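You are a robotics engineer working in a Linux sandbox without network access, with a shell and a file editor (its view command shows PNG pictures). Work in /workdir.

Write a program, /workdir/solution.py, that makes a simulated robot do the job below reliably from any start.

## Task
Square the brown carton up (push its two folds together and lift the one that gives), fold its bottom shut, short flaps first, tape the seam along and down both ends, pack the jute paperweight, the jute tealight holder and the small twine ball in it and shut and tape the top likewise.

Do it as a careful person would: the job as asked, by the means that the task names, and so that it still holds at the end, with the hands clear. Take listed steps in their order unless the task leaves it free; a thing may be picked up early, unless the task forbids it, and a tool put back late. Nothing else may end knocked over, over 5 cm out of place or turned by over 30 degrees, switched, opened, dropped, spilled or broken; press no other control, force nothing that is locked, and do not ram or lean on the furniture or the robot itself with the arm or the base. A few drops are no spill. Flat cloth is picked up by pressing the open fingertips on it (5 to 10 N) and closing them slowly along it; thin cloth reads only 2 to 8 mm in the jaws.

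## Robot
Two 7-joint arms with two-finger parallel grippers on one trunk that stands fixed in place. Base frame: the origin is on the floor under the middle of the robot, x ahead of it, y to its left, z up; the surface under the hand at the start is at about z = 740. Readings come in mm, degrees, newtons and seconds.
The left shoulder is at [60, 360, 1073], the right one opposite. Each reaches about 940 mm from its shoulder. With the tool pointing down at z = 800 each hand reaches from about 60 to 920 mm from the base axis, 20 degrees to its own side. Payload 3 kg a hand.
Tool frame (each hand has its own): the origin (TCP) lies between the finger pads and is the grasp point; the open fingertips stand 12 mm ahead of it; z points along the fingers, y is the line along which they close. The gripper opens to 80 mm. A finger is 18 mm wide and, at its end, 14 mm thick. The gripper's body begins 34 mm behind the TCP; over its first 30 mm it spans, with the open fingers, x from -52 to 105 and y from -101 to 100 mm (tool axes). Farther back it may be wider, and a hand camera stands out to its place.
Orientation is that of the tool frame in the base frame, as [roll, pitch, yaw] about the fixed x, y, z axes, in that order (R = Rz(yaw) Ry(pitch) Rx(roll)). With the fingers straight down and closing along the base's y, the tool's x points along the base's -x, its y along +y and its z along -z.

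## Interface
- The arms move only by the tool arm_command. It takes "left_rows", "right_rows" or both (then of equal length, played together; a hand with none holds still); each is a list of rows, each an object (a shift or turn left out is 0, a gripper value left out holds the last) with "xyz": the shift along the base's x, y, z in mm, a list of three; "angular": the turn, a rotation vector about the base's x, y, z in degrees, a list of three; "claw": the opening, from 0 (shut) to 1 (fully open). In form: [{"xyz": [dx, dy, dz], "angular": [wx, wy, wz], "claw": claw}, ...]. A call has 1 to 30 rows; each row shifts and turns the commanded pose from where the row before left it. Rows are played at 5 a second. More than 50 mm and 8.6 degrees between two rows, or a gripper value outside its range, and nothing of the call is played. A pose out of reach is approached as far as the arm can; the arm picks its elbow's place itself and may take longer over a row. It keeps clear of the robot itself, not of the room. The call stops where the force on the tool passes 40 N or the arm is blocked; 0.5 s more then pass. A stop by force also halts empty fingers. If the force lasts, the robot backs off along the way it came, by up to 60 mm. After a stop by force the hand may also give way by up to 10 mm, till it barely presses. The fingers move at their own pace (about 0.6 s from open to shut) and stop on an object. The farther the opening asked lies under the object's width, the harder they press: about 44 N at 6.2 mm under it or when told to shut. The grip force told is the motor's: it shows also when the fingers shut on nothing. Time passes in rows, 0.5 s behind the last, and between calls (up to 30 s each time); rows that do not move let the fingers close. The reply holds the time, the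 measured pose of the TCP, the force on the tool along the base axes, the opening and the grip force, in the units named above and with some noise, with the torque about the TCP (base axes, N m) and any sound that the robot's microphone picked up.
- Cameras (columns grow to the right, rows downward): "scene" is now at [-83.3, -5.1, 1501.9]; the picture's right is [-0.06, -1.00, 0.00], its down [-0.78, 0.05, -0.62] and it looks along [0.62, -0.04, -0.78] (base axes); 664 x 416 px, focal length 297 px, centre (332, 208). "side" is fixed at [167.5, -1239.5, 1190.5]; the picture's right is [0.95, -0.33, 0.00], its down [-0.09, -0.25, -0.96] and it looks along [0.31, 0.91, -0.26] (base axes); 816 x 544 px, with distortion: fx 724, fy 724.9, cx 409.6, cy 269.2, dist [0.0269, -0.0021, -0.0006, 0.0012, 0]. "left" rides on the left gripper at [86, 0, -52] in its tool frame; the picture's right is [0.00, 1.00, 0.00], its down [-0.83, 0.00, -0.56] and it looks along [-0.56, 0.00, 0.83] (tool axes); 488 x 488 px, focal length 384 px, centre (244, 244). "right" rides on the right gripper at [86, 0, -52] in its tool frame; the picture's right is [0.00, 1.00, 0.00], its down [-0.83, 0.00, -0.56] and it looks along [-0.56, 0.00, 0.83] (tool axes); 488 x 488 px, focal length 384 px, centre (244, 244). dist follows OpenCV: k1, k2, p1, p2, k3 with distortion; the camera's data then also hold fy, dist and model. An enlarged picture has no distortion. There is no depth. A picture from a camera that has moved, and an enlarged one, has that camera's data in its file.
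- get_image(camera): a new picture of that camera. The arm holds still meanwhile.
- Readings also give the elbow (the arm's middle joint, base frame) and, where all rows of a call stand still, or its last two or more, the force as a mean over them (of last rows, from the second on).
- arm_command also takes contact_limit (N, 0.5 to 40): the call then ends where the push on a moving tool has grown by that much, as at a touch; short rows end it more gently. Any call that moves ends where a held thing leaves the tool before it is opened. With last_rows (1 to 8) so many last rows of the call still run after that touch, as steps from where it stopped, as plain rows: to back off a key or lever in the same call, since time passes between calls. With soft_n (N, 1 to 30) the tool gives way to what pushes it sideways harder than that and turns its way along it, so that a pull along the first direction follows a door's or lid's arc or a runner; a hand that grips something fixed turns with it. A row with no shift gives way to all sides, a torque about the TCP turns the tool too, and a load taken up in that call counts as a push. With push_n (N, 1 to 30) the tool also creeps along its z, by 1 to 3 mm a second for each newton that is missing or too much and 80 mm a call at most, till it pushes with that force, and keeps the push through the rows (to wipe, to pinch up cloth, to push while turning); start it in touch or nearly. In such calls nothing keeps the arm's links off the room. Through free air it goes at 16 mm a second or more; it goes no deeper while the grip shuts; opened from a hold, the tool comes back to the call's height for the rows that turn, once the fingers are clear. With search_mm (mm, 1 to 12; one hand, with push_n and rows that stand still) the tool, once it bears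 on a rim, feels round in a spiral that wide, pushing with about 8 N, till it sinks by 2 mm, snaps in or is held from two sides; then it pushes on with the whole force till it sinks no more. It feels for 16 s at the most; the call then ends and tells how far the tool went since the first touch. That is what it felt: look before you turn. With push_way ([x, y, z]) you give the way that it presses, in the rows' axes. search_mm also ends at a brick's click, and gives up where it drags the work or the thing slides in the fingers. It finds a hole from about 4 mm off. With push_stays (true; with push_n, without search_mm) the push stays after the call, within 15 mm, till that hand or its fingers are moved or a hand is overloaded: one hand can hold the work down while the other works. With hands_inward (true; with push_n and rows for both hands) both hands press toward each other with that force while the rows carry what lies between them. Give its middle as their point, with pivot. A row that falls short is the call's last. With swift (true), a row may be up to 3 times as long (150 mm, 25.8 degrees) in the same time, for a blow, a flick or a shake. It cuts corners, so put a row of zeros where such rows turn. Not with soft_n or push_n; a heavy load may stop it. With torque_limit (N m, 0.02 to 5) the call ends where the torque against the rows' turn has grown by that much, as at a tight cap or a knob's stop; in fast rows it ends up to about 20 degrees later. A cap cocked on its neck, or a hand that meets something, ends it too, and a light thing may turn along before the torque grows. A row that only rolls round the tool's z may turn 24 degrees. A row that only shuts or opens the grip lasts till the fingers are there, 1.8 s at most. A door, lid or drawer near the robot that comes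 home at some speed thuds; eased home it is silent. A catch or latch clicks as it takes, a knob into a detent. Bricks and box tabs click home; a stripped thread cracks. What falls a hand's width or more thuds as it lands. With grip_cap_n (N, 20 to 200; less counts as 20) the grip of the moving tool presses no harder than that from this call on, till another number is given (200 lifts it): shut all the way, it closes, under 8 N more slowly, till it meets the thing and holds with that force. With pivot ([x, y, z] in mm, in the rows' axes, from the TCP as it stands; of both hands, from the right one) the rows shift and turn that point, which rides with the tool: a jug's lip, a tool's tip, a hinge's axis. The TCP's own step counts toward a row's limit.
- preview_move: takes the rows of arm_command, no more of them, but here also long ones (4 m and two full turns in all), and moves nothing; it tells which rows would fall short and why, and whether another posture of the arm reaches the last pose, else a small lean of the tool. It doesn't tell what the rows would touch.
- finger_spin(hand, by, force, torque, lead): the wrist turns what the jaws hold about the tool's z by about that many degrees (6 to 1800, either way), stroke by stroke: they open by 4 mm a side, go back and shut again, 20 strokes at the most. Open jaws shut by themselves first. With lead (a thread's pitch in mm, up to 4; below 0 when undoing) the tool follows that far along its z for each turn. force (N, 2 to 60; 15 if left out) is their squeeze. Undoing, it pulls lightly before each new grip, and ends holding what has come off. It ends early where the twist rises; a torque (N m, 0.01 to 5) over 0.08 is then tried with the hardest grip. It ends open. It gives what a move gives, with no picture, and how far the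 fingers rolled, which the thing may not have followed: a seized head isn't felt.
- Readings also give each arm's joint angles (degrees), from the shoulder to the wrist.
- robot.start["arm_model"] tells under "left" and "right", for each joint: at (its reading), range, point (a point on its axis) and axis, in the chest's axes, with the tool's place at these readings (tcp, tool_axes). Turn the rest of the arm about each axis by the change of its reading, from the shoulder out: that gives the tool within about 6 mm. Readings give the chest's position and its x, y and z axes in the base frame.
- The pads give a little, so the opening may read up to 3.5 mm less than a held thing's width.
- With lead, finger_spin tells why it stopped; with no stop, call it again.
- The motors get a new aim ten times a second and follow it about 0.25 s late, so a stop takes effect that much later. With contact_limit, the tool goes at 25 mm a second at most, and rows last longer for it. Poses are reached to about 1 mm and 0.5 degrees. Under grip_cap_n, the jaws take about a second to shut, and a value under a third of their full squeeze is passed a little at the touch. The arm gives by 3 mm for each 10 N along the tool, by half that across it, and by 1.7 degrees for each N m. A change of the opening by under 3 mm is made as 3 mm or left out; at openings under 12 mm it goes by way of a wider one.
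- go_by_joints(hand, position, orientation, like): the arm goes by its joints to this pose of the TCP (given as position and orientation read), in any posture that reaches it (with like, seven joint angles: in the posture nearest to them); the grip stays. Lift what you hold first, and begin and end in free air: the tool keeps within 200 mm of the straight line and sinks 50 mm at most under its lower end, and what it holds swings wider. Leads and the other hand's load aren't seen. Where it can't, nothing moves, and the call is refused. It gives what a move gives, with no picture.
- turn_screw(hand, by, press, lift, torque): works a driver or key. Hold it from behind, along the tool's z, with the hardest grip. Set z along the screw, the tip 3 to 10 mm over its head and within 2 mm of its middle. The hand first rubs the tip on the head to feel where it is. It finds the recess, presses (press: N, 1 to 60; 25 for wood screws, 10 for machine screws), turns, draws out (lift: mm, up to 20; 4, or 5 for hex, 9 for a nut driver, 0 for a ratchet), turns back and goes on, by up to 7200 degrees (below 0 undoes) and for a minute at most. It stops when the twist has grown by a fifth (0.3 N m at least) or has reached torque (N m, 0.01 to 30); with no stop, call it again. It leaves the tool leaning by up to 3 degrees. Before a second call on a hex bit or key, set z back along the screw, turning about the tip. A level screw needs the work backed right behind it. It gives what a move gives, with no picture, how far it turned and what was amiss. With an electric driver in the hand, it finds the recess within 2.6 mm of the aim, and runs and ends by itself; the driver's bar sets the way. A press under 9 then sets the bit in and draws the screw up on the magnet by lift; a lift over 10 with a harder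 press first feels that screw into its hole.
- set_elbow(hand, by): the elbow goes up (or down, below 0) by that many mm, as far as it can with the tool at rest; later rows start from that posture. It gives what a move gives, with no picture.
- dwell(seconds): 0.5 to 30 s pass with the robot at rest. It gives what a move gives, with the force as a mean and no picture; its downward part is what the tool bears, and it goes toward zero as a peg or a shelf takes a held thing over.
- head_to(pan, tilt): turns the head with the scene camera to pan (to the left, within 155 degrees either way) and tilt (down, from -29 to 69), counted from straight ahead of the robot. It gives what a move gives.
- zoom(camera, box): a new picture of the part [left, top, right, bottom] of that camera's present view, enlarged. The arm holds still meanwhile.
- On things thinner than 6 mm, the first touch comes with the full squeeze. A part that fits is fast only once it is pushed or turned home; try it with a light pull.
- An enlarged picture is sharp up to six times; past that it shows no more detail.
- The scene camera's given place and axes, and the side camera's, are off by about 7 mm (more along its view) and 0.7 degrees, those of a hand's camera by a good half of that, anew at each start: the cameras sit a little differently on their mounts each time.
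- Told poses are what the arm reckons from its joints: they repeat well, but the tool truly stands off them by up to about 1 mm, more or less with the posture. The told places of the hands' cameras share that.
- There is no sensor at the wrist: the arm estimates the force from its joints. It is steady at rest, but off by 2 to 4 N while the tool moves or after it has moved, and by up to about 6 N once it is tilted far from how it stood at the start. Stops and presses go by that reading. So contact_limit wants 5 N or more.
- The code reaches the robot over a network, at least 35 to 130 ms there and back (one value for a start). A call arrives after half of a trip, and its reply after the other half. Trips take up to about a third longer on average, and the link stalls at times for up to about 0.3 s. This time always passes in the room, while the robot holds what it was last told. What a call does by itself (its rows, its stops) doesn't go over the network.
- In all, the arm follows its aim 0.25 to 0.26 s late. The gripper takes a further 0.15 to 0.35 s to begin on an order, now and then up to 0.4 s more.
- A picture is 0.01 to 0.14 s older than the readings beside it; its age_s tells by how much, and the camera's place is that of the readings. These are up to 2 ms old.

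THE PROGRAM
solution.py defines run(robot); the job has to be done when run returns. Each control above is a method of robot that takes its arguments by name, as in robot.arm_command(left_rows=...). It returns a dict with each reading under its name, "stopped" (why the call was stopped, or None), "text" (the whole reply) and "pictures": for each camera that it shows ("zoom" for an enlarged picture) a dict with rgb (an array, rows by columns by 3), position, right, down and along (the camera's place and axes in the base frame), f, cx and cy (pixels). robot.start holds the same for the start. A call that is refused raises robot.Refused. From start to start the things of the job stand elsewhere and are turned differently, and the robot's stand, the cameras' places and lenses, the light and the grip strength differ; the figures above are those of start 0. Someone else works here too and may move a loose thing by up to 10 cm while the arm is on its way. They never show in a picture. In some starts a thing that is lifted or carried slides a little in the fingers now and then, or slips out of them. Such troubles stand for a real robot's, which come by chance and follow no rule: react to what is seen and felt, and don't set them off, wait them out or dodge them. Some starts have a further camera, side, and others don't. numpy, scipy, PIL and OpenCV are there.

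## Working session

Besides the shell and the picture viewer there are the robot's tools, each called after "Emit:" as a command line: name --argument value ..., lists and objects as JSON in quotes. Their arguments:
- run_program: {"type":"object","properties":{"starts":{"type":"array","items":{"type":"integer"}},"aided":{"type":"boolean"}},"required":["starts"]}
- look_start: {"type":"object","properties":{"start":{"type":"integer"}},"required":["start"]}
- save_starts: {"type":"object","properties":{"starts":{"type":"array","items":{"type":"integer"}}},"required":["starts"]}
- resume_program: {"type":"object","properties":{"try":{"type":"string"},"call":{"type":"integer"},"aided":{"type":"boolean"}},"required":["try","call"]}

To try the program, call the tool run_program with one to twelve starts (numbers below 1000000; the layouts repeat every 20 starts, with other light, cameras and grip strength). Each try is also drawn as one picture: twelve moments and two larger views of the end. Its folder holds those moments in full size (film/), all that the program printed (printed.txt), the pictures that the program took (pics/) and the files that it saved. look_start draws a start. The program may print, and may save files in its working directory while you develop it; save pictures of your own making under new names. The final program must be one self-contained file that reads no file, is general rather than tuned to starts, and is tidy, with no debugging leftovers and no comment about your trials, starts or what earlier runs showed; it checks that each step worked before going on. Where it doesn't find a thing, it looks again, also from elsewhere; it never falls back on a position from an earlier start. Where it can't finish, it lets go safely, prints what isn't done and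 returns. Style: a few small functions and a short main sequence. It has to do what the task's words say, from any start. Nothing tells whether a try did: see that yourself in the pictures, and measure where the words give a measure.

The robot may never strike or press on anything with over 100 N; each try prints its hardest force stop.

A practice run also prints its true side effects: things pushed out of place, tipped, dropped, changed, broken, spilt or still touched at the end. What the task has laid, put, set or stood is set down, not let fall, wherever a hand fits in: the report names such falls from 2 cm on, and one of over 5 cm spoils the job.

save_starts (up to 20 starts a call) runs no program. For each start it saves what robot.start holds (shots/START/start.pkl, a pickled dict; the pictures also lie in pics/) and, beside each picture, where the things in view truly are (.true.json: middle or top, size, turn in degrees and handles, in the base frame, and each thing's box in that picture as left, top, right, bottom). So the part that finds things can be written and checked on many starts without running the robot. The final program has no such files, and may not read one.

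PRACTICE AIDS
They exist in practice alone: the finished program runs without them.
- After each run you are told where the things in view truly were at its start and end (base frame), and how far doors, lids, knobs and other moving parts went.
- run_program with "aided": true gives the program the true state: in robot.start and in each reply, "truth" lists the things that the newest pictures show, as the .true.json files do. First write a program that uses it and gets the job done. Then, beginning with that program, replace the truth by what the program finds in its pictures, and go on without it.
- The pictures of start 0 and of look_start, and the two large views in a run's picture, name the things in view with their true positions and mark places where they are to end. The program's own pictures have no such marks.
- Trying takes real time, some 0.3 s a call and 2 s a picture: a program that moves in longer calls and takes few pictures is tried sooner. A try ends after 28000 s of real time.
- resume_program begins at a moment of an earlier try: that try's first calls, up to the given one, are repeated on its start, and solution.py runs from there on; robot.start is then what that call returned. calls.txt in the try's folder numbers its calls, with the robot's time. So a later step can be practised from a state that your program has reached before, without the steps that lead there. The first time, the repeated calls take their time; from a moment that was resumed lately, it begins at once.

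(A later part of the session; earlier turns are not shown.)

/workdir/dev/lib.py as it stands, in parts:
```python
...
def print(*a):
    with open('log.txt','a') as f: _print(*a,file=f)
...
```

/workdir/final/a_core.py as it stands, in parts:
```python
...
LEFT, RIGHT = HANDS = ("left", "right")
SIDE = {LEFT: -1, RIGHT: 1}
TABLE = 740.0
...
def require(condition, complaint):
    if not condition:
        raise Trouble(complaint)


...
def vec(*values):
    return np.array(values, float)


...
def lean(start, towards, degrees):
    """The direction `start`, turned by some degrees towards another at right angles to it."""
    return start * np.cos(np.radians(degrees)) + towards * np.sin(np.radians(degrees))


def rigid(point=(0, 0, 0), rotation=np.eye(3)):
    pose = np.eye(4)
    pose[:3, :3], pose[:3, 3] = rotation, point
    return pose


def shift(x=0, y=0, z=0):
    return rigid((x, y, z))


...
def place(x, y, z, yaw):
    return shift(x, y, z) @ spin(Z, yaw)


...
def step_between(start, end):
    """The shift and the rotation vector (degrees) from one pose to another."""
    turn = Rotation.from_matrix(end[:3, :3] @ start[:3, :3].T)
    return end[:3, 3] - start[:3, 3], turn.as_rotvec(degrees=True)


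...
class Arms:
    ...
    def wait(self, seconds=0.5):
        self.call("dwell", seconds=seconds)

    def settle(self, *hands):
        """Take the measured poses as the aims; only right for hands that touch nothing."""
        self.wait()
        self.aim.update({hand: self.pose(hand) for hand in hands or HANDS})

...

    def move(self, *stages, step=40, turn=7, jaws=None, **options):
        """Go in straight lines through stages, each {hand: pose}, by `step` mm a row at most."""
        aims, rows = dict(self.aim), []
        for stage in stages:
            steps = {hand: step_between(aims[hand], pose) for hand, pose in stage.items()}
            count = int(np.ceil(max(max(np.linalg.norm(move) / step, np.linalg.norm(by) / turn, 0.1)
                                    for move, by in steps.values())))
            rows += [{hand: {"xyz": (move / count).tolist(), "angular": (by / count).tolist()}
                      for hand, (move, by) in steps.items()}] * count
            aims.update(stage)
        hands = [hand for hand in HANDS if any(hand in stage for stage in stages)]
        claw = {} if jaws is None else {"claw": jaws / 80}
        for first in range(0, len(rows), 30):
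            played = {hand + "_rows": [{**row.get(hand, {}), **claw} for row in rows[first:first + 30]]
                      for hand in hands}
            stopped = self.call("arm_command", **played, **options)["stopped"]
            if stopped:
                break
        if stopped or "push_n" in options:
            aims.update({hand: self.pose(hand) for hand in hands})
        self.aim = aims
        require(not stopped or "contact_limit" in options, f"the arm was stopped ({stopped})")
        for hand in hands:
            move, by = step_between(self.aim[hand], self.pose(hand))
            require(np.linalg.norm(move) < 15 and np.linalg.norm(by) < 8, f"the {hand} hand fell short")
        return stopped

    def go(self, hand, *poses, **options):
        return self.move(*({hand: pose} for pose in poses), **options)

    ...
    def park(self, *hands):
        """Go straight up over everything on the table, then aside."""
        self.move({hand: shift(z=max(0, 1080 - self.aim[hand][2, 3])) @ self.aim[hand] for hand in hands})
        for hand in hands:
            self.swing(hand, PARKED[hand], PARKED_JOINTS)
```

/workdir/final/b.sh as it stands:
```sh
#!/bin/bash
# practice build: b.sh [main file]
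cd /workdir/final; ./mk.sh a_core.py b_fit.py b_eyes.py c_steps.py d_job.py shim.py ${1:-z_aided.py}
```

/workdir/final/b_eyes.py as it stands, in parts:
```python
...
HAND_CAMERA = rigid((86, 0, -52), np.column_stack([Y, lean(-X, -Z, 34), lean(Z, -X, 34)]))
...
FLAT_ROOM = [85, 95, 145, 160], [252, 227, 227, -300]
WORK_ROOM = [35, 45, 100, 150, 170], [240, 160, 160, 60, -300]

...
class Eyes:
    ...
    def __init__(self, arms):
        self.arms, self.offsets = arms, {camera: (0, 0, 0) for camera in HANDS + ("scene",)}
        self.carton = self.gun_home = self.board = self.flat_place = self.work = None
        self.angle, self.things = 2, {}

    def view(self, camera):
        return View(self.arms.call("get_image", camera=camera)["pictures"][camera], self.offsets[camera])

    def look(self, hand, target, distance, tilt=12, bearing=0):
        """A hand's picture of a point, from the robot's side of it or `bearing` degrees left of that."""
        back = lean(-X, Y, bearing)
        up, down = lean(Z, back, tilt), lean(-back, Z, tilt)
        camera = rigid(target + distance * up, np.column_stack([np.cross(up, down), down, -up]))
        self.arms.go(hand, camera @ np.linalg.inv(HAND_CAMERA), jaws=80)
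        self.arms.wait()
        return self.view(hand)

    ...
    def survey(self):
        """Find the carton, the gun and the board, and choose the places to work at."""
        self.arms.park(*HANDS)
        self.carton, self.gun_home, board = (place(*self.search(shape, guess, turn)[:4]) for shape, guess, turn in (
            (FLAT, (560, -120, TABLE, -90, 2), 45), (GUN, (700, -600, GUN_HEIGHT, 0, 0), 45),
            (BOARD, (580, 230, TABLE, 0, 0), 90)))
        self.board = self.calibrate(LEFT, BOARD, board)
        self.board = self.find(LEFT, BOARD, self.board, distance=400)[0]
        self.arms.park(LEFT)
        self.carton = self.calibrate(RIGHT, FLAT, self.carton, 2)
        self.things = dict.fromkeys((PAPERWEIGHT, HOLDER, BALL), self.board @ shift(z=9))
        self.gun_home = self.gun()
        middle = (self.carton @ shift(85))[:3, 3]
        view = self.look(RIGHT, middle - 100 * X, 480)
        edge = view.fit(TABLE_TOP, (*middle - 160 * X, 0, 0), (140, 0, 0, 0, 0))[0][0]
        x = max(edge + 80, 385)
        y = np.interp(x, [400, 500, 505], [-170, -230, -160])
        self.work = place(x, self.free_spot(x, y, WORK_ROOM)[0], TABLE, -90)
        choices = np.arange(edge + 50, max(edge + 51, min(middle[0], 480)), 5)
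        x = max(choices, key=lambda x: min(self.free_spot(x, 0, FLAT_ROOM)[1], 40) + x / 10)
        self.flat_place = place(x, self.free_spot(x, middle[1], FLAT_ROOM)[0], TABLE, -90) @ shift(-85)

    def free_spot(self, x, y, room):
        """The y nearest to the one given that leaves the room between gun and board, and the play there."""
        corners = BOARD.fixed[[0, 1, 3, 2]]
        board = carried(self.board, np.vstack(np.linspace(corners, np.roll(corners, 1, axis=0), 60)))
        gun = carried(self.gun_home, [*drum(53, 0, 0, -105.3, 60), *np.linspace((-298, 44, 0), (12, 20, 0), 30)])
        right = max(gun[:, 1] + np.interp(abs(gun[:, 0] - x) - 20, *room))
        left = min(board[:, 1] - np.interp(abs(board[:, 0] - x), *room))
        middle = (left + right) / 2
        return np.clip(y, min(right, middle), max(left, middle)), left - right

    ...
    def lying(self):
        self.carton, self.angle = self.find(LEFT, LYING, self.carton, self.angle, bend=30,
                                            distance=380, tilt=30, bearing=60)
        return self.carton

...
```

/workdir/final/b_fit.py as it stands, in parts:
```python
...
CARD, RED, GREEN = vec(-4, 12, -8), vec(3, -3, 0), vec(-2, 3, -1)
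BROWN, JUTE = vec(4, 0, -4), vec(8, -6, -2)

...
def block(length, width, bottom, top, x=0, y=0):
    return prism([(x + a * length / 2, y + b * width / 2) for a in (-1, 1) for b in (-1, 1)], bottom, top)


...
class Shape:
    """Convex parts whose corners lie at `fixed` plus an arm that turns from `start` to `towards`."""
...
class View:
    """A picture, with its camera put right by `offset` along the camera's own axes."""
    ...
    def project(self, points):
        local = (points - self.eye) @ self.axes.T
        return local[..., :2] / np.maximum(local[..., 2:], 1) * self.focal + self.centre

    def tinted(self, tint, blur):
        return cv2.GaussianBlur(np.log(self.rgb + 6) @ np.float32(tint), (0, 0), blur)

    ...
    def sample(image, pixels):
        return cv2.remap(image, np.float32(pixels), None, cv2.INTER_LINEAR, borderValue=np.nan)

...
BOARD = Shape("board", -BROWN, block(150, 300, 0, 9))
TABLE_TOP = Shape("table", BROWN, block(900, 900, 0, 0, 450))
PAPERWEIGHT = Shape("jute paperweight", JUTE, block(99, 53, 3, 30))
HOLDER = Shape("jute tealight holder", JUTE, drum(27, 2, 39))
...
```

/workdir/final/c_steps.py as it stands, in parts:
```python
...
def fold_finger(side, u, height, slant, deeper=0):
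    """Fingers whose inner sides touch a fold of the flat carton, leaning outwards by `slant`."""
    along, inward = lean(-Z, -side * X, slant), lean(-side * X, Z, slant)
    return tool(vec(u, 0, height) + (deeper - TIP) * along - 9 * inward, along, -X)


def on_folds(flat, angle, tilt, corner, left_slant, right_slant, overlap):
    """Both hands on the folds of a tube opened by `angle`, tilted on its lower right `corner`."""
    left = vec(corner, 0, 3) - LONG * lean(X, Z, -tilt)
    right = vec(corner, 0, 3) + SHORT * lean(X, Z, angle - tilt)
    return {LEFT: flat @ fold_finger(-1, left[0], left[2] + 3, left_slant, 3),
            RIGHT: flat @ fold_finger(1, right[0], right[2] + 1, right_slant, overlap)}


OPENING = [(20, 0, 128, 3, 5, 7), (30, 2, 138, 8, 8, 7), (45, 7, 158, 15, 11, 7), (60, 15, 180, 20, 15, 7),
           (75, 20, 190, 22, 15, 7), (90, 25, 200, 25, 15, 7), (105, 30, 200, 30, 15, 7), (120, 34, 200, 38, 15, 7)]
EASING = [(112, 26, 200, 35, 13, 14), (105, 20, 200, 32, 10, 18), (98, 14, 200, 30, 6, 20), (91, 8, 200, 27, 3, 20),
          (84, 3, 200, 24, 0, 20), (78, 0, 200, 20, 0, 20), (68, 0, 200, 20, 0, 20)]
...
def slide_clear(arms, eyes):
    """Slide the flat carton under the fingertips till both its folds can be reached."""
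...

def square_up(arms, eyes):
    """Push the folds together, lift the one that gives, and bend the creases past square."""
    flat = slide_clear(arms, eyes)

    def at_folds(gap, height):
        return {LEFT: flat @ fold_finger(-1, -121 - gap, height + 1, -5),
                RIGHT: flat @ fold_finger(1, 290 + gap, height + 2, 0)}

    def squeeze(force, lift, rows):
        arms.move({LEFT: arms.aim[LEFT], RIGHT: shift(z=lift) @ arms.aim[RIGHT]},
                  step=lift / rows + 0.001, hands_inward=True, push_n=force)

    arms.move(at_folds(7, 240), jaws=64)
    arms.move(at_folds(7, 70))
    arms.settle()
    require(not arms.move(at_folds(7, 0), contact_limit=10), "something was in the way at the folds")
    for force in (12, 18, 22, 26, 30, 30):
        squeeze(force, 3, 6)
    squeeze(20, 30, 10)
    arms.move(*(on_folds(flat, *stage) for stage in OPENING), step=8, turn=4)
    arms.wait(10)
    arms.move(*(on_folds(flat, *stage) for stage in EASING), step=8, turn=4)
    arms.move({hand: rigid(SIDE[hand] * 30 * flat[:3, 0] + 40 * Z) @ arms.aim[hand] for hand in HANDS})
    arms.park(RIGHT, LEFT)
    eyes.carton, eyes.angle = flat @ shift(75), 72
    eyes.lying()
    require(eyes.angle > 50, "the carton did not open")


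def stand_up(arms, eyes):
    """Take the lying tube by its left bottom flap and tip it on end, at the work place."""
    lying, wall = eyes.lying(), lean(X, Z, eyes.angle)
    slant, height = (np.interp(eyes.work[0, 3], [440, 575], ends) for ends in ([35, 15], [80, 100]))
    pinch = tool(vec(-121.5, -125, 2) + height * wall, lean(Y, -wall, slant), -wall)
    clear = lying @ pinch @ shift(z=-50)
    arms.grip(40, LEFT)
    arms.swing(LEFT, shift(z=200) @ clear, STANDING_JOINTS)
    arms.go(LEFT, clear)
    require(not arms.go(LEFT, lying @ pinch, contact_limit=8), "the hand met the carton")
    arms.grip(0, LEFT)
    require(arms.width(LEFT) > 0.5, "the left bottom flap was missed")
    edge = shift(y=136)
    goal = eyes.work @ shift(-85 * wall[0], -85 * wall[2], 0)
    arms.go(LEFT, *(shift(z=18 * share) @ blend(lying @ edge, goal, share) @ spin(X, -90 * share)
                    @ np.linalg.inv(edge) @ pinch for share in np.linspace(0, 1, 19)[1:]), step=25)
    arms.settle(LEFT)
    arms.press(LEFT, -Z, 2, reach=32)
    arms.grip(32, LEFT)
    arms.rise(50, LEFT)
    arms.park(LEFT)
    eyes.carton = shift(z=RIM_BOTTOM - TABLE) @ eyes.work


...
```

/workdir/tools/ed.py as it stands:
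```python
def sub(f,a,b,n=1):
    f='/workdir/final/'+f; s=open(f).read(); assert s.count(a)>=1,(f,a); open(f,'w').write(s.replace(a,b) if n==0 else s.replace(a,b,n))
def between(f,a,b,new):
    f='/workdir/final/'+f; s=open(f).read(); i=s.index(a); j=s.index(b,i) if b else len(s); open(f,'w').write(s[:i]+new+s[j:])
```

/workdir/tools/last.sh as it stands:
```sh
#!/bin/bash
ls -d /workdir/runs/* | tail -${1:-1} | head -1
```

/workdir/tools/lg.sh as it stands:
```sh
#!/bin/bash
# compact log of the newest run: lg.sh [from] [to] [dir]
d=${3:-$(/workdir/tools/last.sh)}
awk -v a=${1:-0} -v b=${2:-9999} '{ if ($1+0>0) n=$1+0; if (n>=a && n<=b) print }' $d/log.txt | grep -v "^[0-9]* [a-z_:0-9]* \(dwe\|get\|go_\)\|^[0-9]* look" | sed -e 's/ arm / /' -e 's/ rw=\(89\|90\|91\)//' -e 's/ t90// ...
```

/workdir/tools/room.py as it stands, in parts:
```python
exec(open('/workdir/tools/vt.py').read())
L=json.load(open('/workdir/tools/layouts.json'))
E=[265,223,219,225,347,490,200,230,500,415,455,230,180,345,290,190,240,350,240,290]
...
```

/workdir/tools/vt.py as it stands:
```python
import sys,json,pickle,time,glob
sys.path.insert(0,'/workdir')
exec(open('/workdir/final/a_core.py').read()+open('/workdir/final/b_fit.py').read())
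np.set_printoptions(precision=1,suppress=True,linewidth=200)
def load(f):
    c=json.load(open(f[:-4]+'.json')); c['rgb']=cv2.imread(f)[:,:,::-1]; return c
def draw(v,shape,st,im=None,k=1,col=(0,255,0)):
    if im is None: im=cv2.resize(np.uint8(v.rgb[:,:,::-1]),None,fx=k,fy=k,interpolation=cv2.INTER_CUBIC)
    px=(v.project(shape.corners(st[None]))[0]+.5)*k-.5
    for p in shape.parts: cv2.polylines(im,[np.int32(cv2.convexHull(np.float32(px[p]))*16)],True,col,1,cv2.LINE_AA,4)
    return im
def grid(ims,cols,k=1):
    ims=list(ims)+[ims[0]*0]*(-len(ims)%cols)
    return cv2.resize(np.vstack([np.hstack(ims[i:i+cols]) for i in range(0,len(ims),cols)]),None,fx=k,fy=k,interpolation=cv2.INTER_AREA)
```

View /workdir/view/a.png

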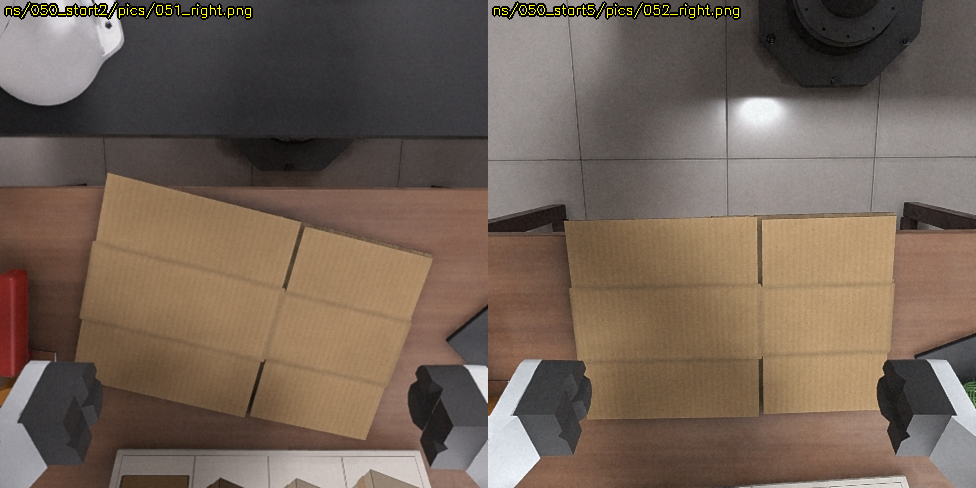

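```bash
cd /workdir && cat > tools/edge.py <<'E'
exec(open('/workdir/tools/vt.py').read())
import warnings; warnings.simplefilter('ignore')
L=json.load(open('/workdir/tools/layouts.json'))
WOOD=vec(8,-12,4)
def edge(view,middle):
    xs = middle[0] + np.arange(-320, -40, 2.0)
    grid = np.stack(np.broadcast_arrays(xs[:, None], middle[1] + np.arange(-300, 300, 5), TABLE), axis=-1)
    image=view.tinted(WOOD, 1.5)
    st = np.nan_to_num(np.tanh(view.sample(image, view.project(grid+4*X))-view.sample(image, view.project(grid-4*X)))).mean(axis=1)
    i=np.argmax(st); o=st.copy(); o[max(0,i-7):i+8]=0
    return int(xs[i]),round(float(st[i]),2),round(float(o.max()),2)
for n in range(20):
    l=L[str(n)]; mid=(place(*l['O'],740,l['yaw'])@shift(85))[:3,3]
    print(n,[edge(View(load(f'/workdir/shots/{n}/pics/000_{c}.png')),mid) for c in('right','left','scene')])
for n,f in((2,'050_start2/pics/051'),(5,'050_start5/pics/052')):
    l=L[str(n)]; mid=(place(*l['O'],740,l['yaw'])@shift(85))[:3,3]; print(f,edge(View(load(f'/workdir/runs/{f}_right.png')),mid))
E
python3 tools/edge.py
```

```text
0 [(509, 0.01, 0.01), (435, 0.02, 0.02), (267, 0.65, 0.38)]
1 [(100, 0.0, 0.0), (100, 0.0, 0.0), (218, 0.75, 0.15)]
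2 [(68, 0.0, 0.0), (68, 0.0, 0.0), (216, 0.72, 0.22)]
3 [(398, 0.02, 0.02), (428, 0.02, 0.02), (270, 0.53, 0.34)]
4 [(514, 0.02, 0.0), (250, 0.0, 0.0), (370, 0.5, 0.43)]
5 [(538, 0.01, 0.01), (586, 0.01, 0.0), (474, 0.51, 0.37)]
6 [(119, 0.0, 0.0), (119, 0.0, 0.0), (259, 0.5, 0.33)]
7 [(428, 0.0, 0.0), (150, 0.0, 0.0), (260, 0.65, 0.35)]
8 [(519, 0.31, 0.06), (517, 0.13, 0.02), (481, 0.51, 0.41)]
9 [(417, 0.28, 0.01), (253, 0.0, 0.0), (411, 0.65, 0.39)]
10 [(478, 0.44, 0.05), (626, 0.02, 0.02), (442, 0.62, 0.38)]
11 [(120, 0.0, 0.0), (120, 0.0, 0.0), (254, 0.6, 0.34)]
12 [(100, 0.0, 0.0), (100, 0.0, 0.0), (212, 0.68, 0.17)]
13 [(477, 0.01, 0.01), (485, 0.01, 0.0), (333, 0.52, 0.4)]
14 [(200, 0.0, 0.0), (200, 0.0, 0.0), (304, 0.74, 0.37)]
15 [(100, 0.0, 0.0), (100, 0.0, 0.0), (220, 0.64, 0.13)]
16 [(105, 0.0, 0.0), (105, 0.0, 0.0), (263, 0.59, 0.4)]
17 [(446, 0.03, 0.0), (170, 0.0, 0.0), (346, 0.42, 0.34)]
18 [(453, 0.01, 0.01), (185, 0.0, 0.0), (251, 0.66, 0.38)]
19 [(512, 0.01, 0.0), (510, 0.01, 0.01), (312, 0.74, 0.35)]
050_start2/pics/051 (218, 0.43, 0.22)
050_start5/pics/052 (496, 0.12, 0.05)
```

```bash
cd /workdir && cat > tools/edge2.py <<'E'
exec(open('/workdir/tools/vt.py').read())
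ims=[]
for f in ('runs/050_start5/pics/052_right.png','shots/8/pics/000_right.png','shots/8/pics/000_scene.png'):
    v=View(load(f)); t=v.tinted(vec(8,-12,4),1.5); a=np.uint8(v.rgb[:,:,::-1]).copy(); b=cv2.cvtColor(np.uint8(np.clip(t*50+100,0,255)),cv2.COLOR_GRAY2BGR)
    for x in(480,500,520):
        p=v.project(np.array([[x,-700,740],[x,-560,740]])); q=v.project(np.array([[x,-80,740],[x,100,740]]))
        for k in(p,q): cv2.line(a,tuple(np.int32(k[0]).tolist()),tuple(np.int32(k[1]).tolist()),(0,255,0),1)
    ims.append(np.vstack([cv2.resize(k[:,-488:] if k.shape[1]==488 else k[:,100:588],(488,488)) for k in(a,b)]))
cv2.imwrite('view/a.png',np.hstack(ims))
E
python3 tools/edge2.py
```

```text
(no output)
```

View /workdir/view/a.png

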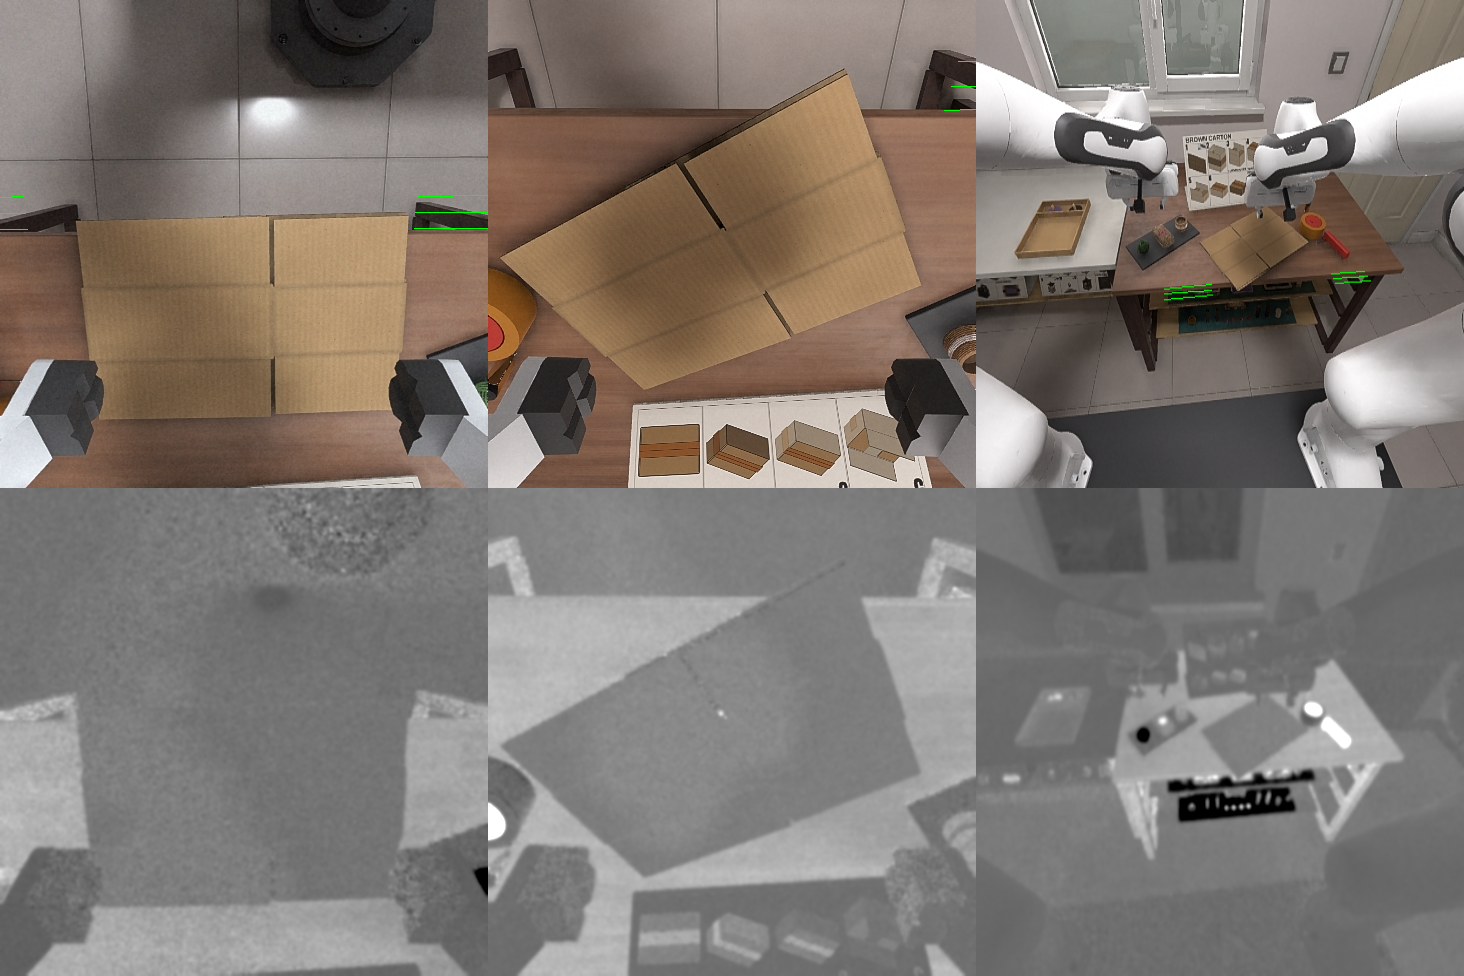

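```bash
cd /workdir && sed -i 's/WOOD=vec(8,-12,4)/WOOD=vec(9.3,-12,4)/' tools/edge.py && python3 tools/edge.py | grep -v "^[0-9]* \[([0-9]*, 0.0[0-9]*," ; python3 - <<'E'
exec(open('/workdir/tools/edge.py').read().split('for n in range(20)')[0])
for f in sorted(glob.glob('/workdir/runs/04[789]*/pics/05*_right.png')): print(f[14:],edge(View(load(f)),vec(420,-175,740)))
E
```

```text
8 [(521, 0.32, 0.02), (517, 0.12, 0.01), (485, 0.57, 0.56)]
9 [(419, 0.34, 0.02), (253, 0.0, 0.0), (411, 0.74, 0.53)]
10 [(478, 0.45, 0.04), (624, 0.01, 0.01), (446, 0.76, 0.46)]
050_start2/pics/051 (218, 0.68, 0.33)
050_start5/pics/052 (522, 0.22, 0.18)
049_start1/pics/051_right.png (230, 0.81, 0.35)
049_start1/pics/055_right.png (228, 0.73, 0.48)
```

```bash
cd /workdir && sed -i 's/middle\[1\] + np.arange(-300, 300, 5)/middle[1] + np.r_[-300:-210:3, 212:300:3]/' tools/edge.py && python3 tools/edge.py | tail -2; python3 - <<'E'
exec(open('/workdir/tools/edge.py').read().split('for n in range(20)')[0])
for f in sorted(glob.glob('/workdir/runs/04[789]*/pics/05*_right.png')): print(f[14:],edge(View(load(f)),vec(420,-175,740)))
exec(open('/workdir/tools/ed.py').read())
sub('b_fit.py','BROWN, JUTE = vec(4, 0, -4), vec(8, -6, -2)','BROWN, WOOD, JUTE = vec(4, 0, -4), vec(9.3, -12, 4), vec(8, -6, -2)')
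sub('b_fit.py','TABLE_TOP = Shape("table", BROWN, block(900, 900, 0, 0, 450))\n','')
between('b_eyes.py','        view = self.look(RIGHT, middle - 100 * X, 480)','    def free_spot','''        edge = self.table_edge(middle)
        x = max(385, edge + np.interp(edge, [420, 500], [80, 62]))
        y = np.interp(x, [400, 500, 505], [-170, -230, -150])
        self.work = place(x, self.free_spot(x, y, WORK_ROOM)[0], TABLE, -90)
        nearest = max(edge + 45, 375)
        choices = np.arange(nearest, max(nearest + 1, min(middle[0], 480)), 5)
        x = max(choices, key=lambda x: min(self.free_spot(x, 0, FLAT_ROOM)[1], 10) + x / 10)
        self.flat_place = place(x, self.free_spot(x, middle[1], FLAT_ROOM)[0], TABLE, -90) @ shift(-85)

    def table_edge(self, middle):
        """The x of the table's near edge, where the wood begins on both sides of the flat carton."""
        view = self.look(RIGHT, middle - 100 * X, 480)
        grid = middle + np.array([[(x, y, 0) for y in np.r_[-300:-210:3, 212:300:3]] for x in range(-350, -40, 2)])
        ahead, behind = (view.sample(view.tinted(WOOD, 1.5), view.project(grid + step * X)) for step in (4, -4))
        steps = np.nan_to_num(np.tanh(ahead - behind)).mean(axis=1)
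        require(steps.max() > 0.2, "the table's edge was not found")
        return grid[steps.argmax(), 0, 0]

''')
sub('b_eyes.py','WORK_ROOM = [35, 45, 100, 150, 170], [240, 160, 160, 60, -300]','WORK_ROOM = [35, 45, 95, 150, 160], [240, 152, 130, 45, -300]')
sub('b_eyes.py','self.arms.go(hand, camera @ np.linalg.inv(HAND_CAMERA), jaws=80)\n        self.arms.wait()','self.arms.go(hand, camera @ np.linalg.inv(HAND_CAMERA), jaws=80, exact=False)\n        self.arms.settle(hand)')
between('a_core.py','    def move(self','            rows += [','''    def move(self, *stages, step=40, turn=7, jaws=None, exact=True, **options):
        """Go in straight lines through stages, each {hand: pose}, by `step` mm a row at most.

        Low over the table a hand sinks so slowly that it cannot strike hard.
        """
        aims, rows = dict(self.aim), []
        for stage in stages:
            steps = {hand: step_between(aims[hand], pose) for hand, pose in stage.items()}
            count = int(np.ceil(max(max(np.linalg.norm(move) / step, np.linalg.norm(by) / turn, 0.1,
                                        -move[2] / 14 * (stage[hand][2, 3] < 1030))
                                    for hand, (move, by) in steps.items())))
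''')
sub('a_core.py','''        for hand in hands:
            move, by = step_between(self.aim''','''        for hand in hands * exact:
            move, by = step_between(self.aim''')
E
sed -n '/def move/,/def go/p' final/a_core.py
```

```text
050_start2/pics/051 (220, 0.76, 0.51)
050_start5/pics/052 (522, 0.74, 0.1)
049_start1/pics/051_right.png (230, 0.68, 0.57)
049_start1/pics/055_right.png (188, 0.31, 0.29)
    def move(self, *stages, step=40, turn=7, jaws=None, exact=True, **options):
        """Go in straight lines through stages, each {hand: pose}, by `step` mm a row at most.

        Low over the table a hand sinks so slowly that it cannot strike hard.
        """
        aims, rows = dict(self.aim), []
        for stage in stages:
            steps = {hand: step_between(aims[hand], pose) for hand, pose in stage.items()}
            count = int(np.ceil(max(max(np.linalg.norm(move) / step, np.linalg.norm(by) / turn, 0.1,
                                        -move[2] / 14 * (stage[hand][2, 3] < 1030))
                                    for hand, (move, by) in steps.items())))
            rows += [{hand: {"xyz": (move / count).tolist(), "angular": (by / count).tolist()}
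                      for hand, (move, by) in steps.items()}] * count
            aims.update(stage)
        hands = [hand for hand in HANDS if any(hand in stage for stage in stages)]
        claw = {} if jaws is None else {"claw": jaws / 80}
        for first in range(0, len(rows), 30):
            played = {hand + "_rows": [{**row.get(hand, {}), **claw} for row in rows[first:first + 30]]
                      for hand in hands}
            stopped = self.call("arm_command", **played, **options)["stopped"]
            if stopped:
                break
        if stopped or "push_n" in options:
            aims.update({hand: self.pose(hand) for hand in hands})
        self.aim = aims
        require(not stopped or "contact_limit" in options, f"the arm was stopped ({stopped})")
        for hand in hands * exact:
            move, by = step_between(self.aim[hand], self.pose(hand))
            require(np.linalg.norm(move) < 15 and np.linalg.norm(by) < 8, f"the {hand} hand fell short")
        return stopped

    def go(self, hand, *poses, **options):
```

```bash
cd /workdir && python3 - <<'E'
exec(open('/workdir/tools/ed.py').read())
sub('b_fit.py','vec(9.3, -12, 4)','vec(8, -12, 4)')
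between('b_eyes.py','        ahead, behind = (view.sample','        require(steps.max()','''        ahead, behind = view.project(grid + 4 * X), view.project(grid - 4 * X)
        images = view.tinted(WOOD, 1.5), view.tinted(WOOD + 1.3 * X, 1.5)
        steps = np.minimum(*(view.sample(image, ahead) - view.sample(image, behind) for image in images))
        steps = np.nan_to_num(np.tanh(steps)).mean(axis=1)
''')
between('c_steps.py','def square_up','def stand_up','''def crack_open(arms, flat):
    """Push the folds of the flat carton together and lift the right one, which gives."""
    def at_folds(height):
        return {LEFT: flat @ fold_finger(-1, -128, height + 1, -5), RIGHT: flat @ fold_finger(1, 297, height + 2, 0)}

    def squeeze(force, lift, rows):
        arms.move({LEFT: arms.aim[LEFT], RIGHT: shift(z=lift) @ arms.aim[RIGHT]},
                  step=lift / rows + 0.001, hands_inward=True, push_n=force)

    arms.move(at_folds(240), jaws=64)
    arms.move(at_folds(70))
    arms.settle()
    require(not arms.move(at_folds(0), contact_limit=10), "something was in the way at the folds")
    for force in (12, 18, 22, 26, 30, 30):
        squeeze(force, 3, 6)
    squeeze(20, 30, 10)


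def beside_folds(flat, angle, gap, height):
    hands = on_folds(flat, angle, 0, 120, 0, 0, 7)
    return {hand: rigid(SIDE[hand] * gap * flat[:3, 0] + height * Z) @ hands[hand] for hand in HANDS}


def square_up(arms, eyes):
    """Open the flat carton into a tube and bend its creases past square, so that it stays open."""
    if eyes.touched:
        eyes.lying()
    if eyes.angle < 12:
        flat = slide_clear(arms, eyes)
        eyes.touched = True
        crack_open(arms, flat)
    elif eyes.angle < 55:
        flat = eyes.carton
        arms.move(beside_folds(flat, eyes.angle, 10, 250), beside_folds(flat, eyes.angle, 10, 2), jaws=64)
    else:
        return
    stages = [stage for stage in OPENING if stage[0] > eyes.angle]
    eyes.carton, eyes.angle = flat @ shift(40), 45
    arms.move(*(on_folds(flat, *stage) for stage in stages), step=8, turn=4)
    arms.wait(10)
    arms.move(*(on_folds(flat, *stage) for stage in EASING), step=8, turn=4)
    arms.move({hand: rigid(SIDE[hand] * 30 * flat[:3, 0] + 40 * Z) @ arms.aim[hand] for hand in HANDS})
    arms.park(RIGHT, LEFT)
    eyes.carton, eyes.angle = flat @ shift(80), 75
    eyes.lying()
    require(eyes.angle > 55, "the carton did not open")


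''')
sub('c_steps.py','lying, wall = eyes.lying(), lean(X, Z, eyes.angle)','lying, wall = eyes.lying(), lean(X, Z, eyes.angle)')
sub('b_eyes.py','self.angle, self.things = 2, {}','self.angle, self.touched, self.things = 2, False, {}')
sub('b_eyes.py','''self.angle, bend=30,
                                            distance=380, tilt=30, bearing=60)''','''self.angle, bend=45,
                                            distance=380, tilt=30, bearing=60)''')
E
final/b.sh && echo ok
```

```text
ok
```

Emit:
run_program --starts '[5,2]' --aided true

```text
start 5: the program ran to its end; ended at 207 s after 157 calls; force stops 0; side effects: none; picture: runs/051_start5/film.png
truly, at the start (base frame, mm): brown carton middle [637.0, -209.0, 742.0], turned -89.0 degrees; jute paperweight middle [703.0, 113.0, 765.0], turned -158.0 degrees; brown carton inside top [592.0, -210.0, 828.0], turned -89.0 degrees; jute tealight holder middle [666.0, 206.0, 769.0], turned -158.0 degrees; small twine ball middle [741.0, 21.0, 770.0], turned -158.0 degrees; project board middle [703.0, 113.0, 744.0], turned -158.0 degrees; brown carton back bottom flap middle [546.0, -381.0, 752.0], turned to 0.0 degrees (shut 90.0, open 0.0); brown carton back wall middle [640.0, -379.0, 752.0], turned to 178.0 degrees (shut 90.0, open 0.0); brown carton front bottom flap middle [543.0, -211.0, 742.0], turned to 0.0 degrees (shut 90.0, open 0.0); brown carton left bottom flap middle [546.0, -176.0, 749.0], turned to 0.0 degrees (shut 90.0, open 0.0); brown carton right bottom flap middle [550.0, -416.0, 745.0], turned to -0.0 degrees (shut 90.0, open 0.0); brown carton left wall middle [636.0, -174.0, 749.0], turned to 2.0 degrees (shut 90.0, open 0.0); brown carton back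 top flap middle [733.0, -377.0, 752.0], turned to 0.0 degrees (shut 90.0, open 0.0); brown carton front top flap middle [730.0, -208.0, 742.0], turned to 0.0 degrees (shut 90.0, open 0.0); brown carton left top flap middle [726.0, -173.0, 749.0], turned to 0.0 degrees (shut 90.0, open 0.0)
truly, at the end (base frame, mm): brown carton middle [637.0, -209.0, 742.0], turned -89.0 degrees; jute paperweight middle [703.0, 113.0, 765.0], turned -158.0 degrees; brown carton inside top [592.0, -210.0, 828.0], turned -89.0 degrees; jute tealight holder middle [666.0, 206.0, 769.0], turned -158.0 degrees; small twine ball middle [741.0, 21.0, 770.0], turned -158.0 degrees; brown carton right bottom flap middle [550.0, -416.0, 745.0], turned to -0.0 degrees (shut 90.0, open 0.0); brown carton back bottom flap middle [546.0, -381.0, 752.0], turned to 0.0 degrees (shut 90.0, open 0.0)
truly, parts that move: brown carton back bottom flap turns from 90 (shut) to 0 (open) degrees: 0 at the start, 0 to 0 on the way, 0 at the end; brown carton back wall turns from 90 (shut) to 0 (open) degrees: 178 at the start, 178 to 178 on the way, 178 at the end; brown carton front bottom flap turns from 90 (shut) to 0 (open) degrees: 0 at the start, 0 to 0 on the way, 0 at the end; brown carton left bottom flap turns from 90 (shut) to 0 (open) degrees: 0 at the start, 0 to 0 on the way, 0 at the end; brown carton right bottom flap turns from 90 (shut) to 0 (open) degrees: -0 at the start, -0 to -0 on the way, -0 at the end; brown carton left wall turns from 90 (shut) to 0 (open) degrees: 2 at the start, 2 to 2 on the way, 2 at the end; brown carton back top flap turns from 90 (shut) to 0 (open) degrees: 0 at the start, 0 to 0 on the way, 0 at the end; brown carton front top flap turns from 90 (shut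) to 0 (open) degrees: 0 at the start, 0 to 0 on the way, 0 at the end
Trouble: the table's edge was not found.
Trouble: the table's edge was not found.
Trouble: the table's edge was not found.
GAVE UP 0

start 2: the program ran to its end; ended at 636 s after 339 calls; force stops 0; side effects: none; picture: runs/051_start2/film.png
truly, at the start (base frame, mm): jute paperweight middle [471.0, 290.0, 765.0], turned -45.0 degrees; brown carton inside top [366.0, -34.0, 828.0], turned -104.0 degrees; jute tealight holder middle [401.0, 219.0, 769.0], turned -45.0 degrees; small twine ball middle [542.0, 361.0, 770.0], turned -45.0 degrees; project board middle [471.0, 290.0, 744.0], turned -45.0 degrees; carton leaflet middle [683.0, -95.0, 873.0], turned -89.0 degrees; brown carton left top flap middle [505.0, -33.0, 749.0], turned to 0.0 degrees (shut 90.0, open 0.0); brown carton front top flap middle [500.0, -68.0, 742.0], turned to 0.0 degrees (shut 90.0, open 0.0); brown carton left wall middle [418.0, -11.0, 749.0], turned to 2.0 degrees (shut 90.0, open 0.0); brown carton back top flap middle [459.0, -232.0, 752.0], turned to 0.0 degrees (shut 90.0, open 0.0); brown carton left bottom flap middle [331.0, 11.0, 749.0], turned to 0.0 degrees (shut 90.0, open 0.0); brown carton back wall middle [368.0, -210.0, 752.0], turned to 178.0 degrees (shut 90.0, open 0.0); brown carton front bottom flap middle [318.0, -22.0, 742.0], turned to 0.0 degrees (shut 90.0, open 0.0); brown carton right top flap middle [447.0, -265.0, 745.0], turned to -0.0 degrees (shut 90.0, open 0.0); brown carton right wall middle [360.0, -244.0, 745.0], turned to 2.0 degrees (shut 90.0, open 0.0); brown carton back bottom flap middle [277.0, -187.0, 752.0], turned to 0.0 degrees (shut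 90.0, open 0.0)
truly, at the end (base frame, mm): brown carton middle [475.0, -166.0, 792.0], turned -92.0 degrees; jute paperweight middle [413.0, -216.0, 764.0], turned -1.0 degrees; brown carton inside top [388.0, -163.0, 748.0], turned -92.0 degrees; jute tealight holder middle [401.0, 219.0, 769.0], turned -45.0 degrees; small twine ball middle [542.0, 361.0, 770.0], turned -45.0 degrees; brown carton right top flap middle [385.0, -286.0, 882.0], turned to -0.6 degrees (shut 90.0, open 0.0); red tape gun middle [477.0, -409.0, 769.0], turned -5.0 degrees; brown carton right wall middle [385.0, -286.0, 792.0], turned to 89.3 degrees (shut 90.0, open 0.0); lining kit tray middle [560.0, 808.0, 758.0], turned -90.0 degrees
truly, parts that move: brown carton left top flap turns from 90 (shut) to 0 (open) degrees: 0 at the start, -0.3 to 0 on the way, -0.3 at the end; brown carton front top flap turns from 90 (shut) to 0 (open) degrees: 0 at the start, -1.8 to 1.4 on the way, 0.1 at the end; brown carton left wall turns from 90 (shut) to 0 (open) degrees: 2 at the start, 2 to 126.8 on the way, 89.3 at the end; brown carton back top flap turns from 90 (shut) to 0 (open) degrees: 0 at the start, 0 to 3.8 on the way, 1.2 at the end; brown carton left bottom flap turns from 90 (shut) to 0 (open) degrees: 0 at the start, -3.8 to 124.5 on the way, 89.9 at the end; brown carton back wall turns from 90 (shut) to 0 (open) degrees: 178 at the start, 53.2 to 178 on the way, 90.7 at the end; brown carton front bottom flap turns from 90 (shut) to 0 (open) degrees: 0 at the start, -1.9 to 90.3 on the way, 90.2 at the end; brown carton right top flap turns from 90 (shut) to 0 (open) degrees: -0 at the start, -0.6 to -0 on the way, -0.6 at the end
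Trouble: the arm was stopped (stopped in row 5 (left hand): the held thing left the tool; the commanded pose is now the measured one).
Trouble: the arm was stopped (stopped in row 18 (left hand): the arm was blocked (hand on something outside); the commanded pose is now the measured one).
Trouble: the jute paperweight could not be made out.
GAVE UP 7
```

```bash
cd /workdir && grep "fit\|offs\|==\|TROU\|pressed" runs/051_start2/log.txt | cut -c1-140 | tail -42; tools/lg.sh 296 340 runs/051_start2 | grep -v fit | cut -c1-170; python3 - <<'E'
exec(open('/workdir/tools/vt.py').read())
view=View(load('/workdir/runs/051_start5/pics/052_right.png')); middle=vec(635,-291,740)
grid = middle + np.array([[(x, y, 0) for y in np.r_[-300:-210:3, 212:300:3]] for x in range(-350, -40, 2)])
ahead, behind = view.project(grid + 4 * X), view.project(grid - 4 * X)
for t in (WOOD,WOOD+1.3*X):
    im=view.tinted(t,1.5); s=np.nan_to_num(np.tanh(view.sample(im,ahead)-view.sample(im,behind))).mean(axis=1); print(np.round(s[95:128],2).tolist())
E
```

```text
   fit flat carton 0.65 [ 410.  -41.  740. -104.    2.] err [ 1.2  3.7 -0.3 -0.5  0. ]
   pressed 15.5
   pressed 9.8
   fit flat carton 0.66 [383. -32. 740. -93.   2.] err [ 0.4  2.7 -0.2 -0.5  0. ]
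   pressed 16.1
   pressed 8.9
   fit flat carton 0.65 [378. -31. 740. -91.   2.] err [ 0.7  3.  -0.3 -0.6  0. ]
   fit opened carton 0.47 [ 376. -143.  745.  -93.   75.] err [-0.8  5.1  4.8 -1.5 -0.6]
== step 2 at call 112
   fit opened carton 0.51 [ 376. -142.  743.  -92.   76.] err [-0.7  5.6  2.8 -1.3 -0.3]
   pressed 18.2
== step 3 at call 135
   fit open carton 0.65 [ 389. -158.  926.  -90.   76.] err [ 0.7 -0.3 -1.1 -0.3 -0.4]
== step 4 at call 146
   fit open carton 0.56 [ 385. -157.  930.  -90.   88.] err [ 1.1 -0.2  2.8 -0.8 -2.2]
== step 5 at call 177
   fit folded carton 0.53 [ 386. -155.  929.  -91.   86.] err [ 0.8  2.6  1.9 -0.6 15.7]
   pressed 5.0
   fit tape gun 0.87 [ 613. -475.  766.   -7.    0.] err 
   pressed 14.9
   pressed 10.8
   pressed 12.0
== step 6 at call 233
   fit folded carton 0.65 [ 388. -155.  929.  -91.   83.] err [ 1.2  2.7  1.6 -0.7 12.8]
== step 7 at call 247
   fit open carton 0.45 [ 388. -167.  848.  -91.   82.] err [  1.8 -13.    5.   -0.4  -7.8]
   fit jute paperweight 0.72 [469. 292. 754. -45.   0.] err [-2.   1.5  5.  -0.4  0. ]
TROUBLE the arm was stopped (stopped in row 5 (left hand): the held thing left the tool; the commanded pose is now the measured one)
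   fit open carton 0.50 [ 389. -157.  845.  -91.   88.] err [ 3.2 -2.3  1.7  0.1 -1.8]
   fit jute paperweight 0.74 [468. 290. 754. -44.   0.] err [-2.3  1.   5.  -1.2  0. ]
   pressed 11.4
TROUBLE the arm was stopped (stopped in row 18 (left hand): the arm was blocked (hand on something outside); the commanded pose is now the m
   fit open carton 0.53 [ 390. -164.  846.  -92.   89.] err [ 2.  -2.3  2.9 -0.3 -0.7]
   fit jute paperweight 0.27 [ 413.  234.  744. -119.    0.] err [  0.2 450.4  -5.   62.    0. ]
   fit jute paperweight 0.55 [424. 221. 749.  26.   0.] err [ 11.5 436.6   0.   26.8   0. ]
   fit jute paperweight 0.27 [422. 236. 747.  42.   0.] err [  9.5 451.5  -2.1  42.7   0. ]
   fit jute paperweight 0.55 [425. 221. 749.  26.   0.] err [ 11.6 437.1   0.   27.2   0. ]
   fit jute paperweight 0.28 [423. 235. 746.  40.   0.] err [  9.6 451.1  -2.9  41.3   0. ]
   fit jute paperweight 0.55 [424. 221. 749.  26.   0.] err [ 11.1 436.8   0.   27.2   0. ]
   fit jute paperweight 0.28 [423. 235. 747.  39.   0.] err [ 10.1 450.6  -1.8  40.4   0. ]
   fit jute paperweight 0.54 [425. 221. 749.  26.   0.] err [ 11.7 437.1   0.   27.1   0. ]
TROUBLE the jute paperweight could not be made out
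296 let_go:875 L[415 -157 811] F[0 0 -2] w16.0 | pap[413 -216 764] C[475 -166 792] y-92
297 let_go:877 L[415 -158 1080] F[-1 0 -1] w16.0 
305 find:371 L[443 289 1080] F[-1 -1 -2] w80.0 
307 search:357 hea 
312 find:371 L[400 220 1079] F[0 0 -1] w80.0 
314 search:357 hea 
319 find:371 L[400 220 1080] F[0 0 -2] w80.0 
321 search:357 hea 
326 find:371 L[399 221 1081] F[0 0 -2] w80.0 
328 search:357 hea 
TROUBLE the jute paperweight could not be made out
331 let_go:874 R[350 -600 1080] F[0 1 0] w80.0 
332 let_go:875 R[350 -600 1110] F[0 1 -2] w80.0 
333 let_go:877 R[350 -600 1110] F[0 2 -1] w80.0 
336 let_go:874 L[350 600 1079] F[-1 0 -1] w80.0 
337 let_go:875 L[350 600 1110] F[0 1 -2] w80.0 
338 let_go:877 L[350 600 1110] F[-1 1 -1] w80.0 
GAVE UP 7Traceback (most recent call last):
  File "<stdin>", line 2, in <module>
  File "<string>", line 6, in load
FileNotFoundError: [Errno 2] No such file or directory: '/workdir/runs/051_start5/pics/052_right.json'
```

```bash
cd /workdir && tools/lg.sh 246 295 runs/051_start2 | grep -v fit | cut -c1-170; ls runs/051_start5/pics/*right.png | head -8; ls runs/051_start2/pics/ | grep png | tail -22 | tr '\n' ' '
```

```text
== step 7 at call 247
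254 pack:840 L[469 291 906] F[-1 0 -1] w79.6 | C[473 -157 792] y-91
255 pack:841 L[469 291 777] F[0 1 1] w79.6 
256 pack:842 L[469 291 777] F[-1 1 1] w52.1 
257 pack:844 L[469 292 960] F[0 1 -1] w31.4 | C[473 -157 792] y-91 HEARD thud STOP stopped in row 5 (left hand): the held thing left the tool; the commanded pose is now t
TROUBLE the was stopped (stopped in row 5 (left hand): the held thing left the tool; the commanded pose is now the measured one)
259 let_go:874 R[350 -600 1080] F[0 1 0] w56.0 | C[473 -157 792] y-91
260 let_go:875 R[350 -600 1110] F[0 1 -1] w56.0 
261 let_go:877 R[350 -600 1110] F[0 1 -1] w56.0 
264 let_go:874 L[469 291 960] F[-1 2 0] w16.0 
265 let_go:875 L[471 290 990] F[-2 2 -2] w16.0 
266 let_go:877 L[470 290 1080] F[-1 1 -2] w16.0 
274 pack:840 L[467 290 907] F[-2 1 1] w79.6 
275 pack:841 L[466 290 777] F[0 0 1] w79.6 
276 pack:842 L[468 290 777] F[-1 0 5] w52.1 
277 pack:844 L[410 -158 1007] F[0 0 -2] w52.1 
279 pack:847 L[409 -178 784] F[0 2 -1] w52.1 | pap[411 -179 773] C[474 -163 792] y-91
280 pack:848 L[410 -178 782] F[0 1 -1] w52.1 | pap[412 -179 771] C[474 -163 792] y-91
281 pack:848 L[409 -178 780] F[0 0 -1] w52.1 | pap[412 -179 768] C[474 -163 792] y-91
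282 pack:848 L[410 -178 777] F[0 0 -1] w52.1 | pap[412 -179 765] C[474 -163 792] y-91
283 pack:848 L[410 -178 775] F[0 0 0] w52.1 | pap[412 -179 763] C[474 -163 792] y-91
284 pack:848 L[410 -178 775] F[-2 2 4] w52.1 
   pressed 11.4
285 pack:849 L[410 -178 775] F[-1 0 0] w61.9 | pap[412 -178 762] C[474 -163 792] y-91
286 pack:850 L[409 -176 802] F[0 1 0] w61.9 
287 pack:852 L[409 -176 802] F[0 1 0] w0.0 
288 pack:853 L[413 -164 783] F[0 2 -2] w0.0 | pap[413 -206 764] C[475 -166 792] y-92 STOP stopped in row 18 (left hand): the arm was blocked (hand on something outside); 
TROUBLE the was stopped (stopped in row 18 (left hand): the arm was blocked (hand on something outside); the commanded pose is now the measured one)
290 let_go:874 R[350 -600 1080] F[0 0 0] w72.0 | pap[413 -206 764] C[475 -166 792] y-92
291 let_go:875 R[350 -600 1110] F[0 0 0] w72.0 
292 let_go:877 R[349 -600 1110] F[0 0 0] w72.0 
295 let_go:874 L[413 -164 783] F[-1 0 -2] w16.0 | pap[413 -216 764] C[475 -166 792] y-92
runs/051_start5/pics/000_right.png
runs/051_start5/pics/035_right.png
runs/051_start5/pics/039_right.png
runs/051_start5/pics/042_right.png
runs/051_start5/pics/049_right.png
runs/051_start5/pics/053_right.png
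runs/051_start5/pics/098_right.png
runs/051_start5/pics/101_right.png
083_right.png 110_right.png 138_left.png 141_left.png 167_right.png 179_left.png 215_left.png 226_right.png 275_left.png 291_left.png 294_left.png 312_left.png 315_left.png 345_left.png 348_left.png 353_scene.png 356_left.png 360_scene.png 363_left.png 367_scene.png 370_left.png 374_scene.png 
```

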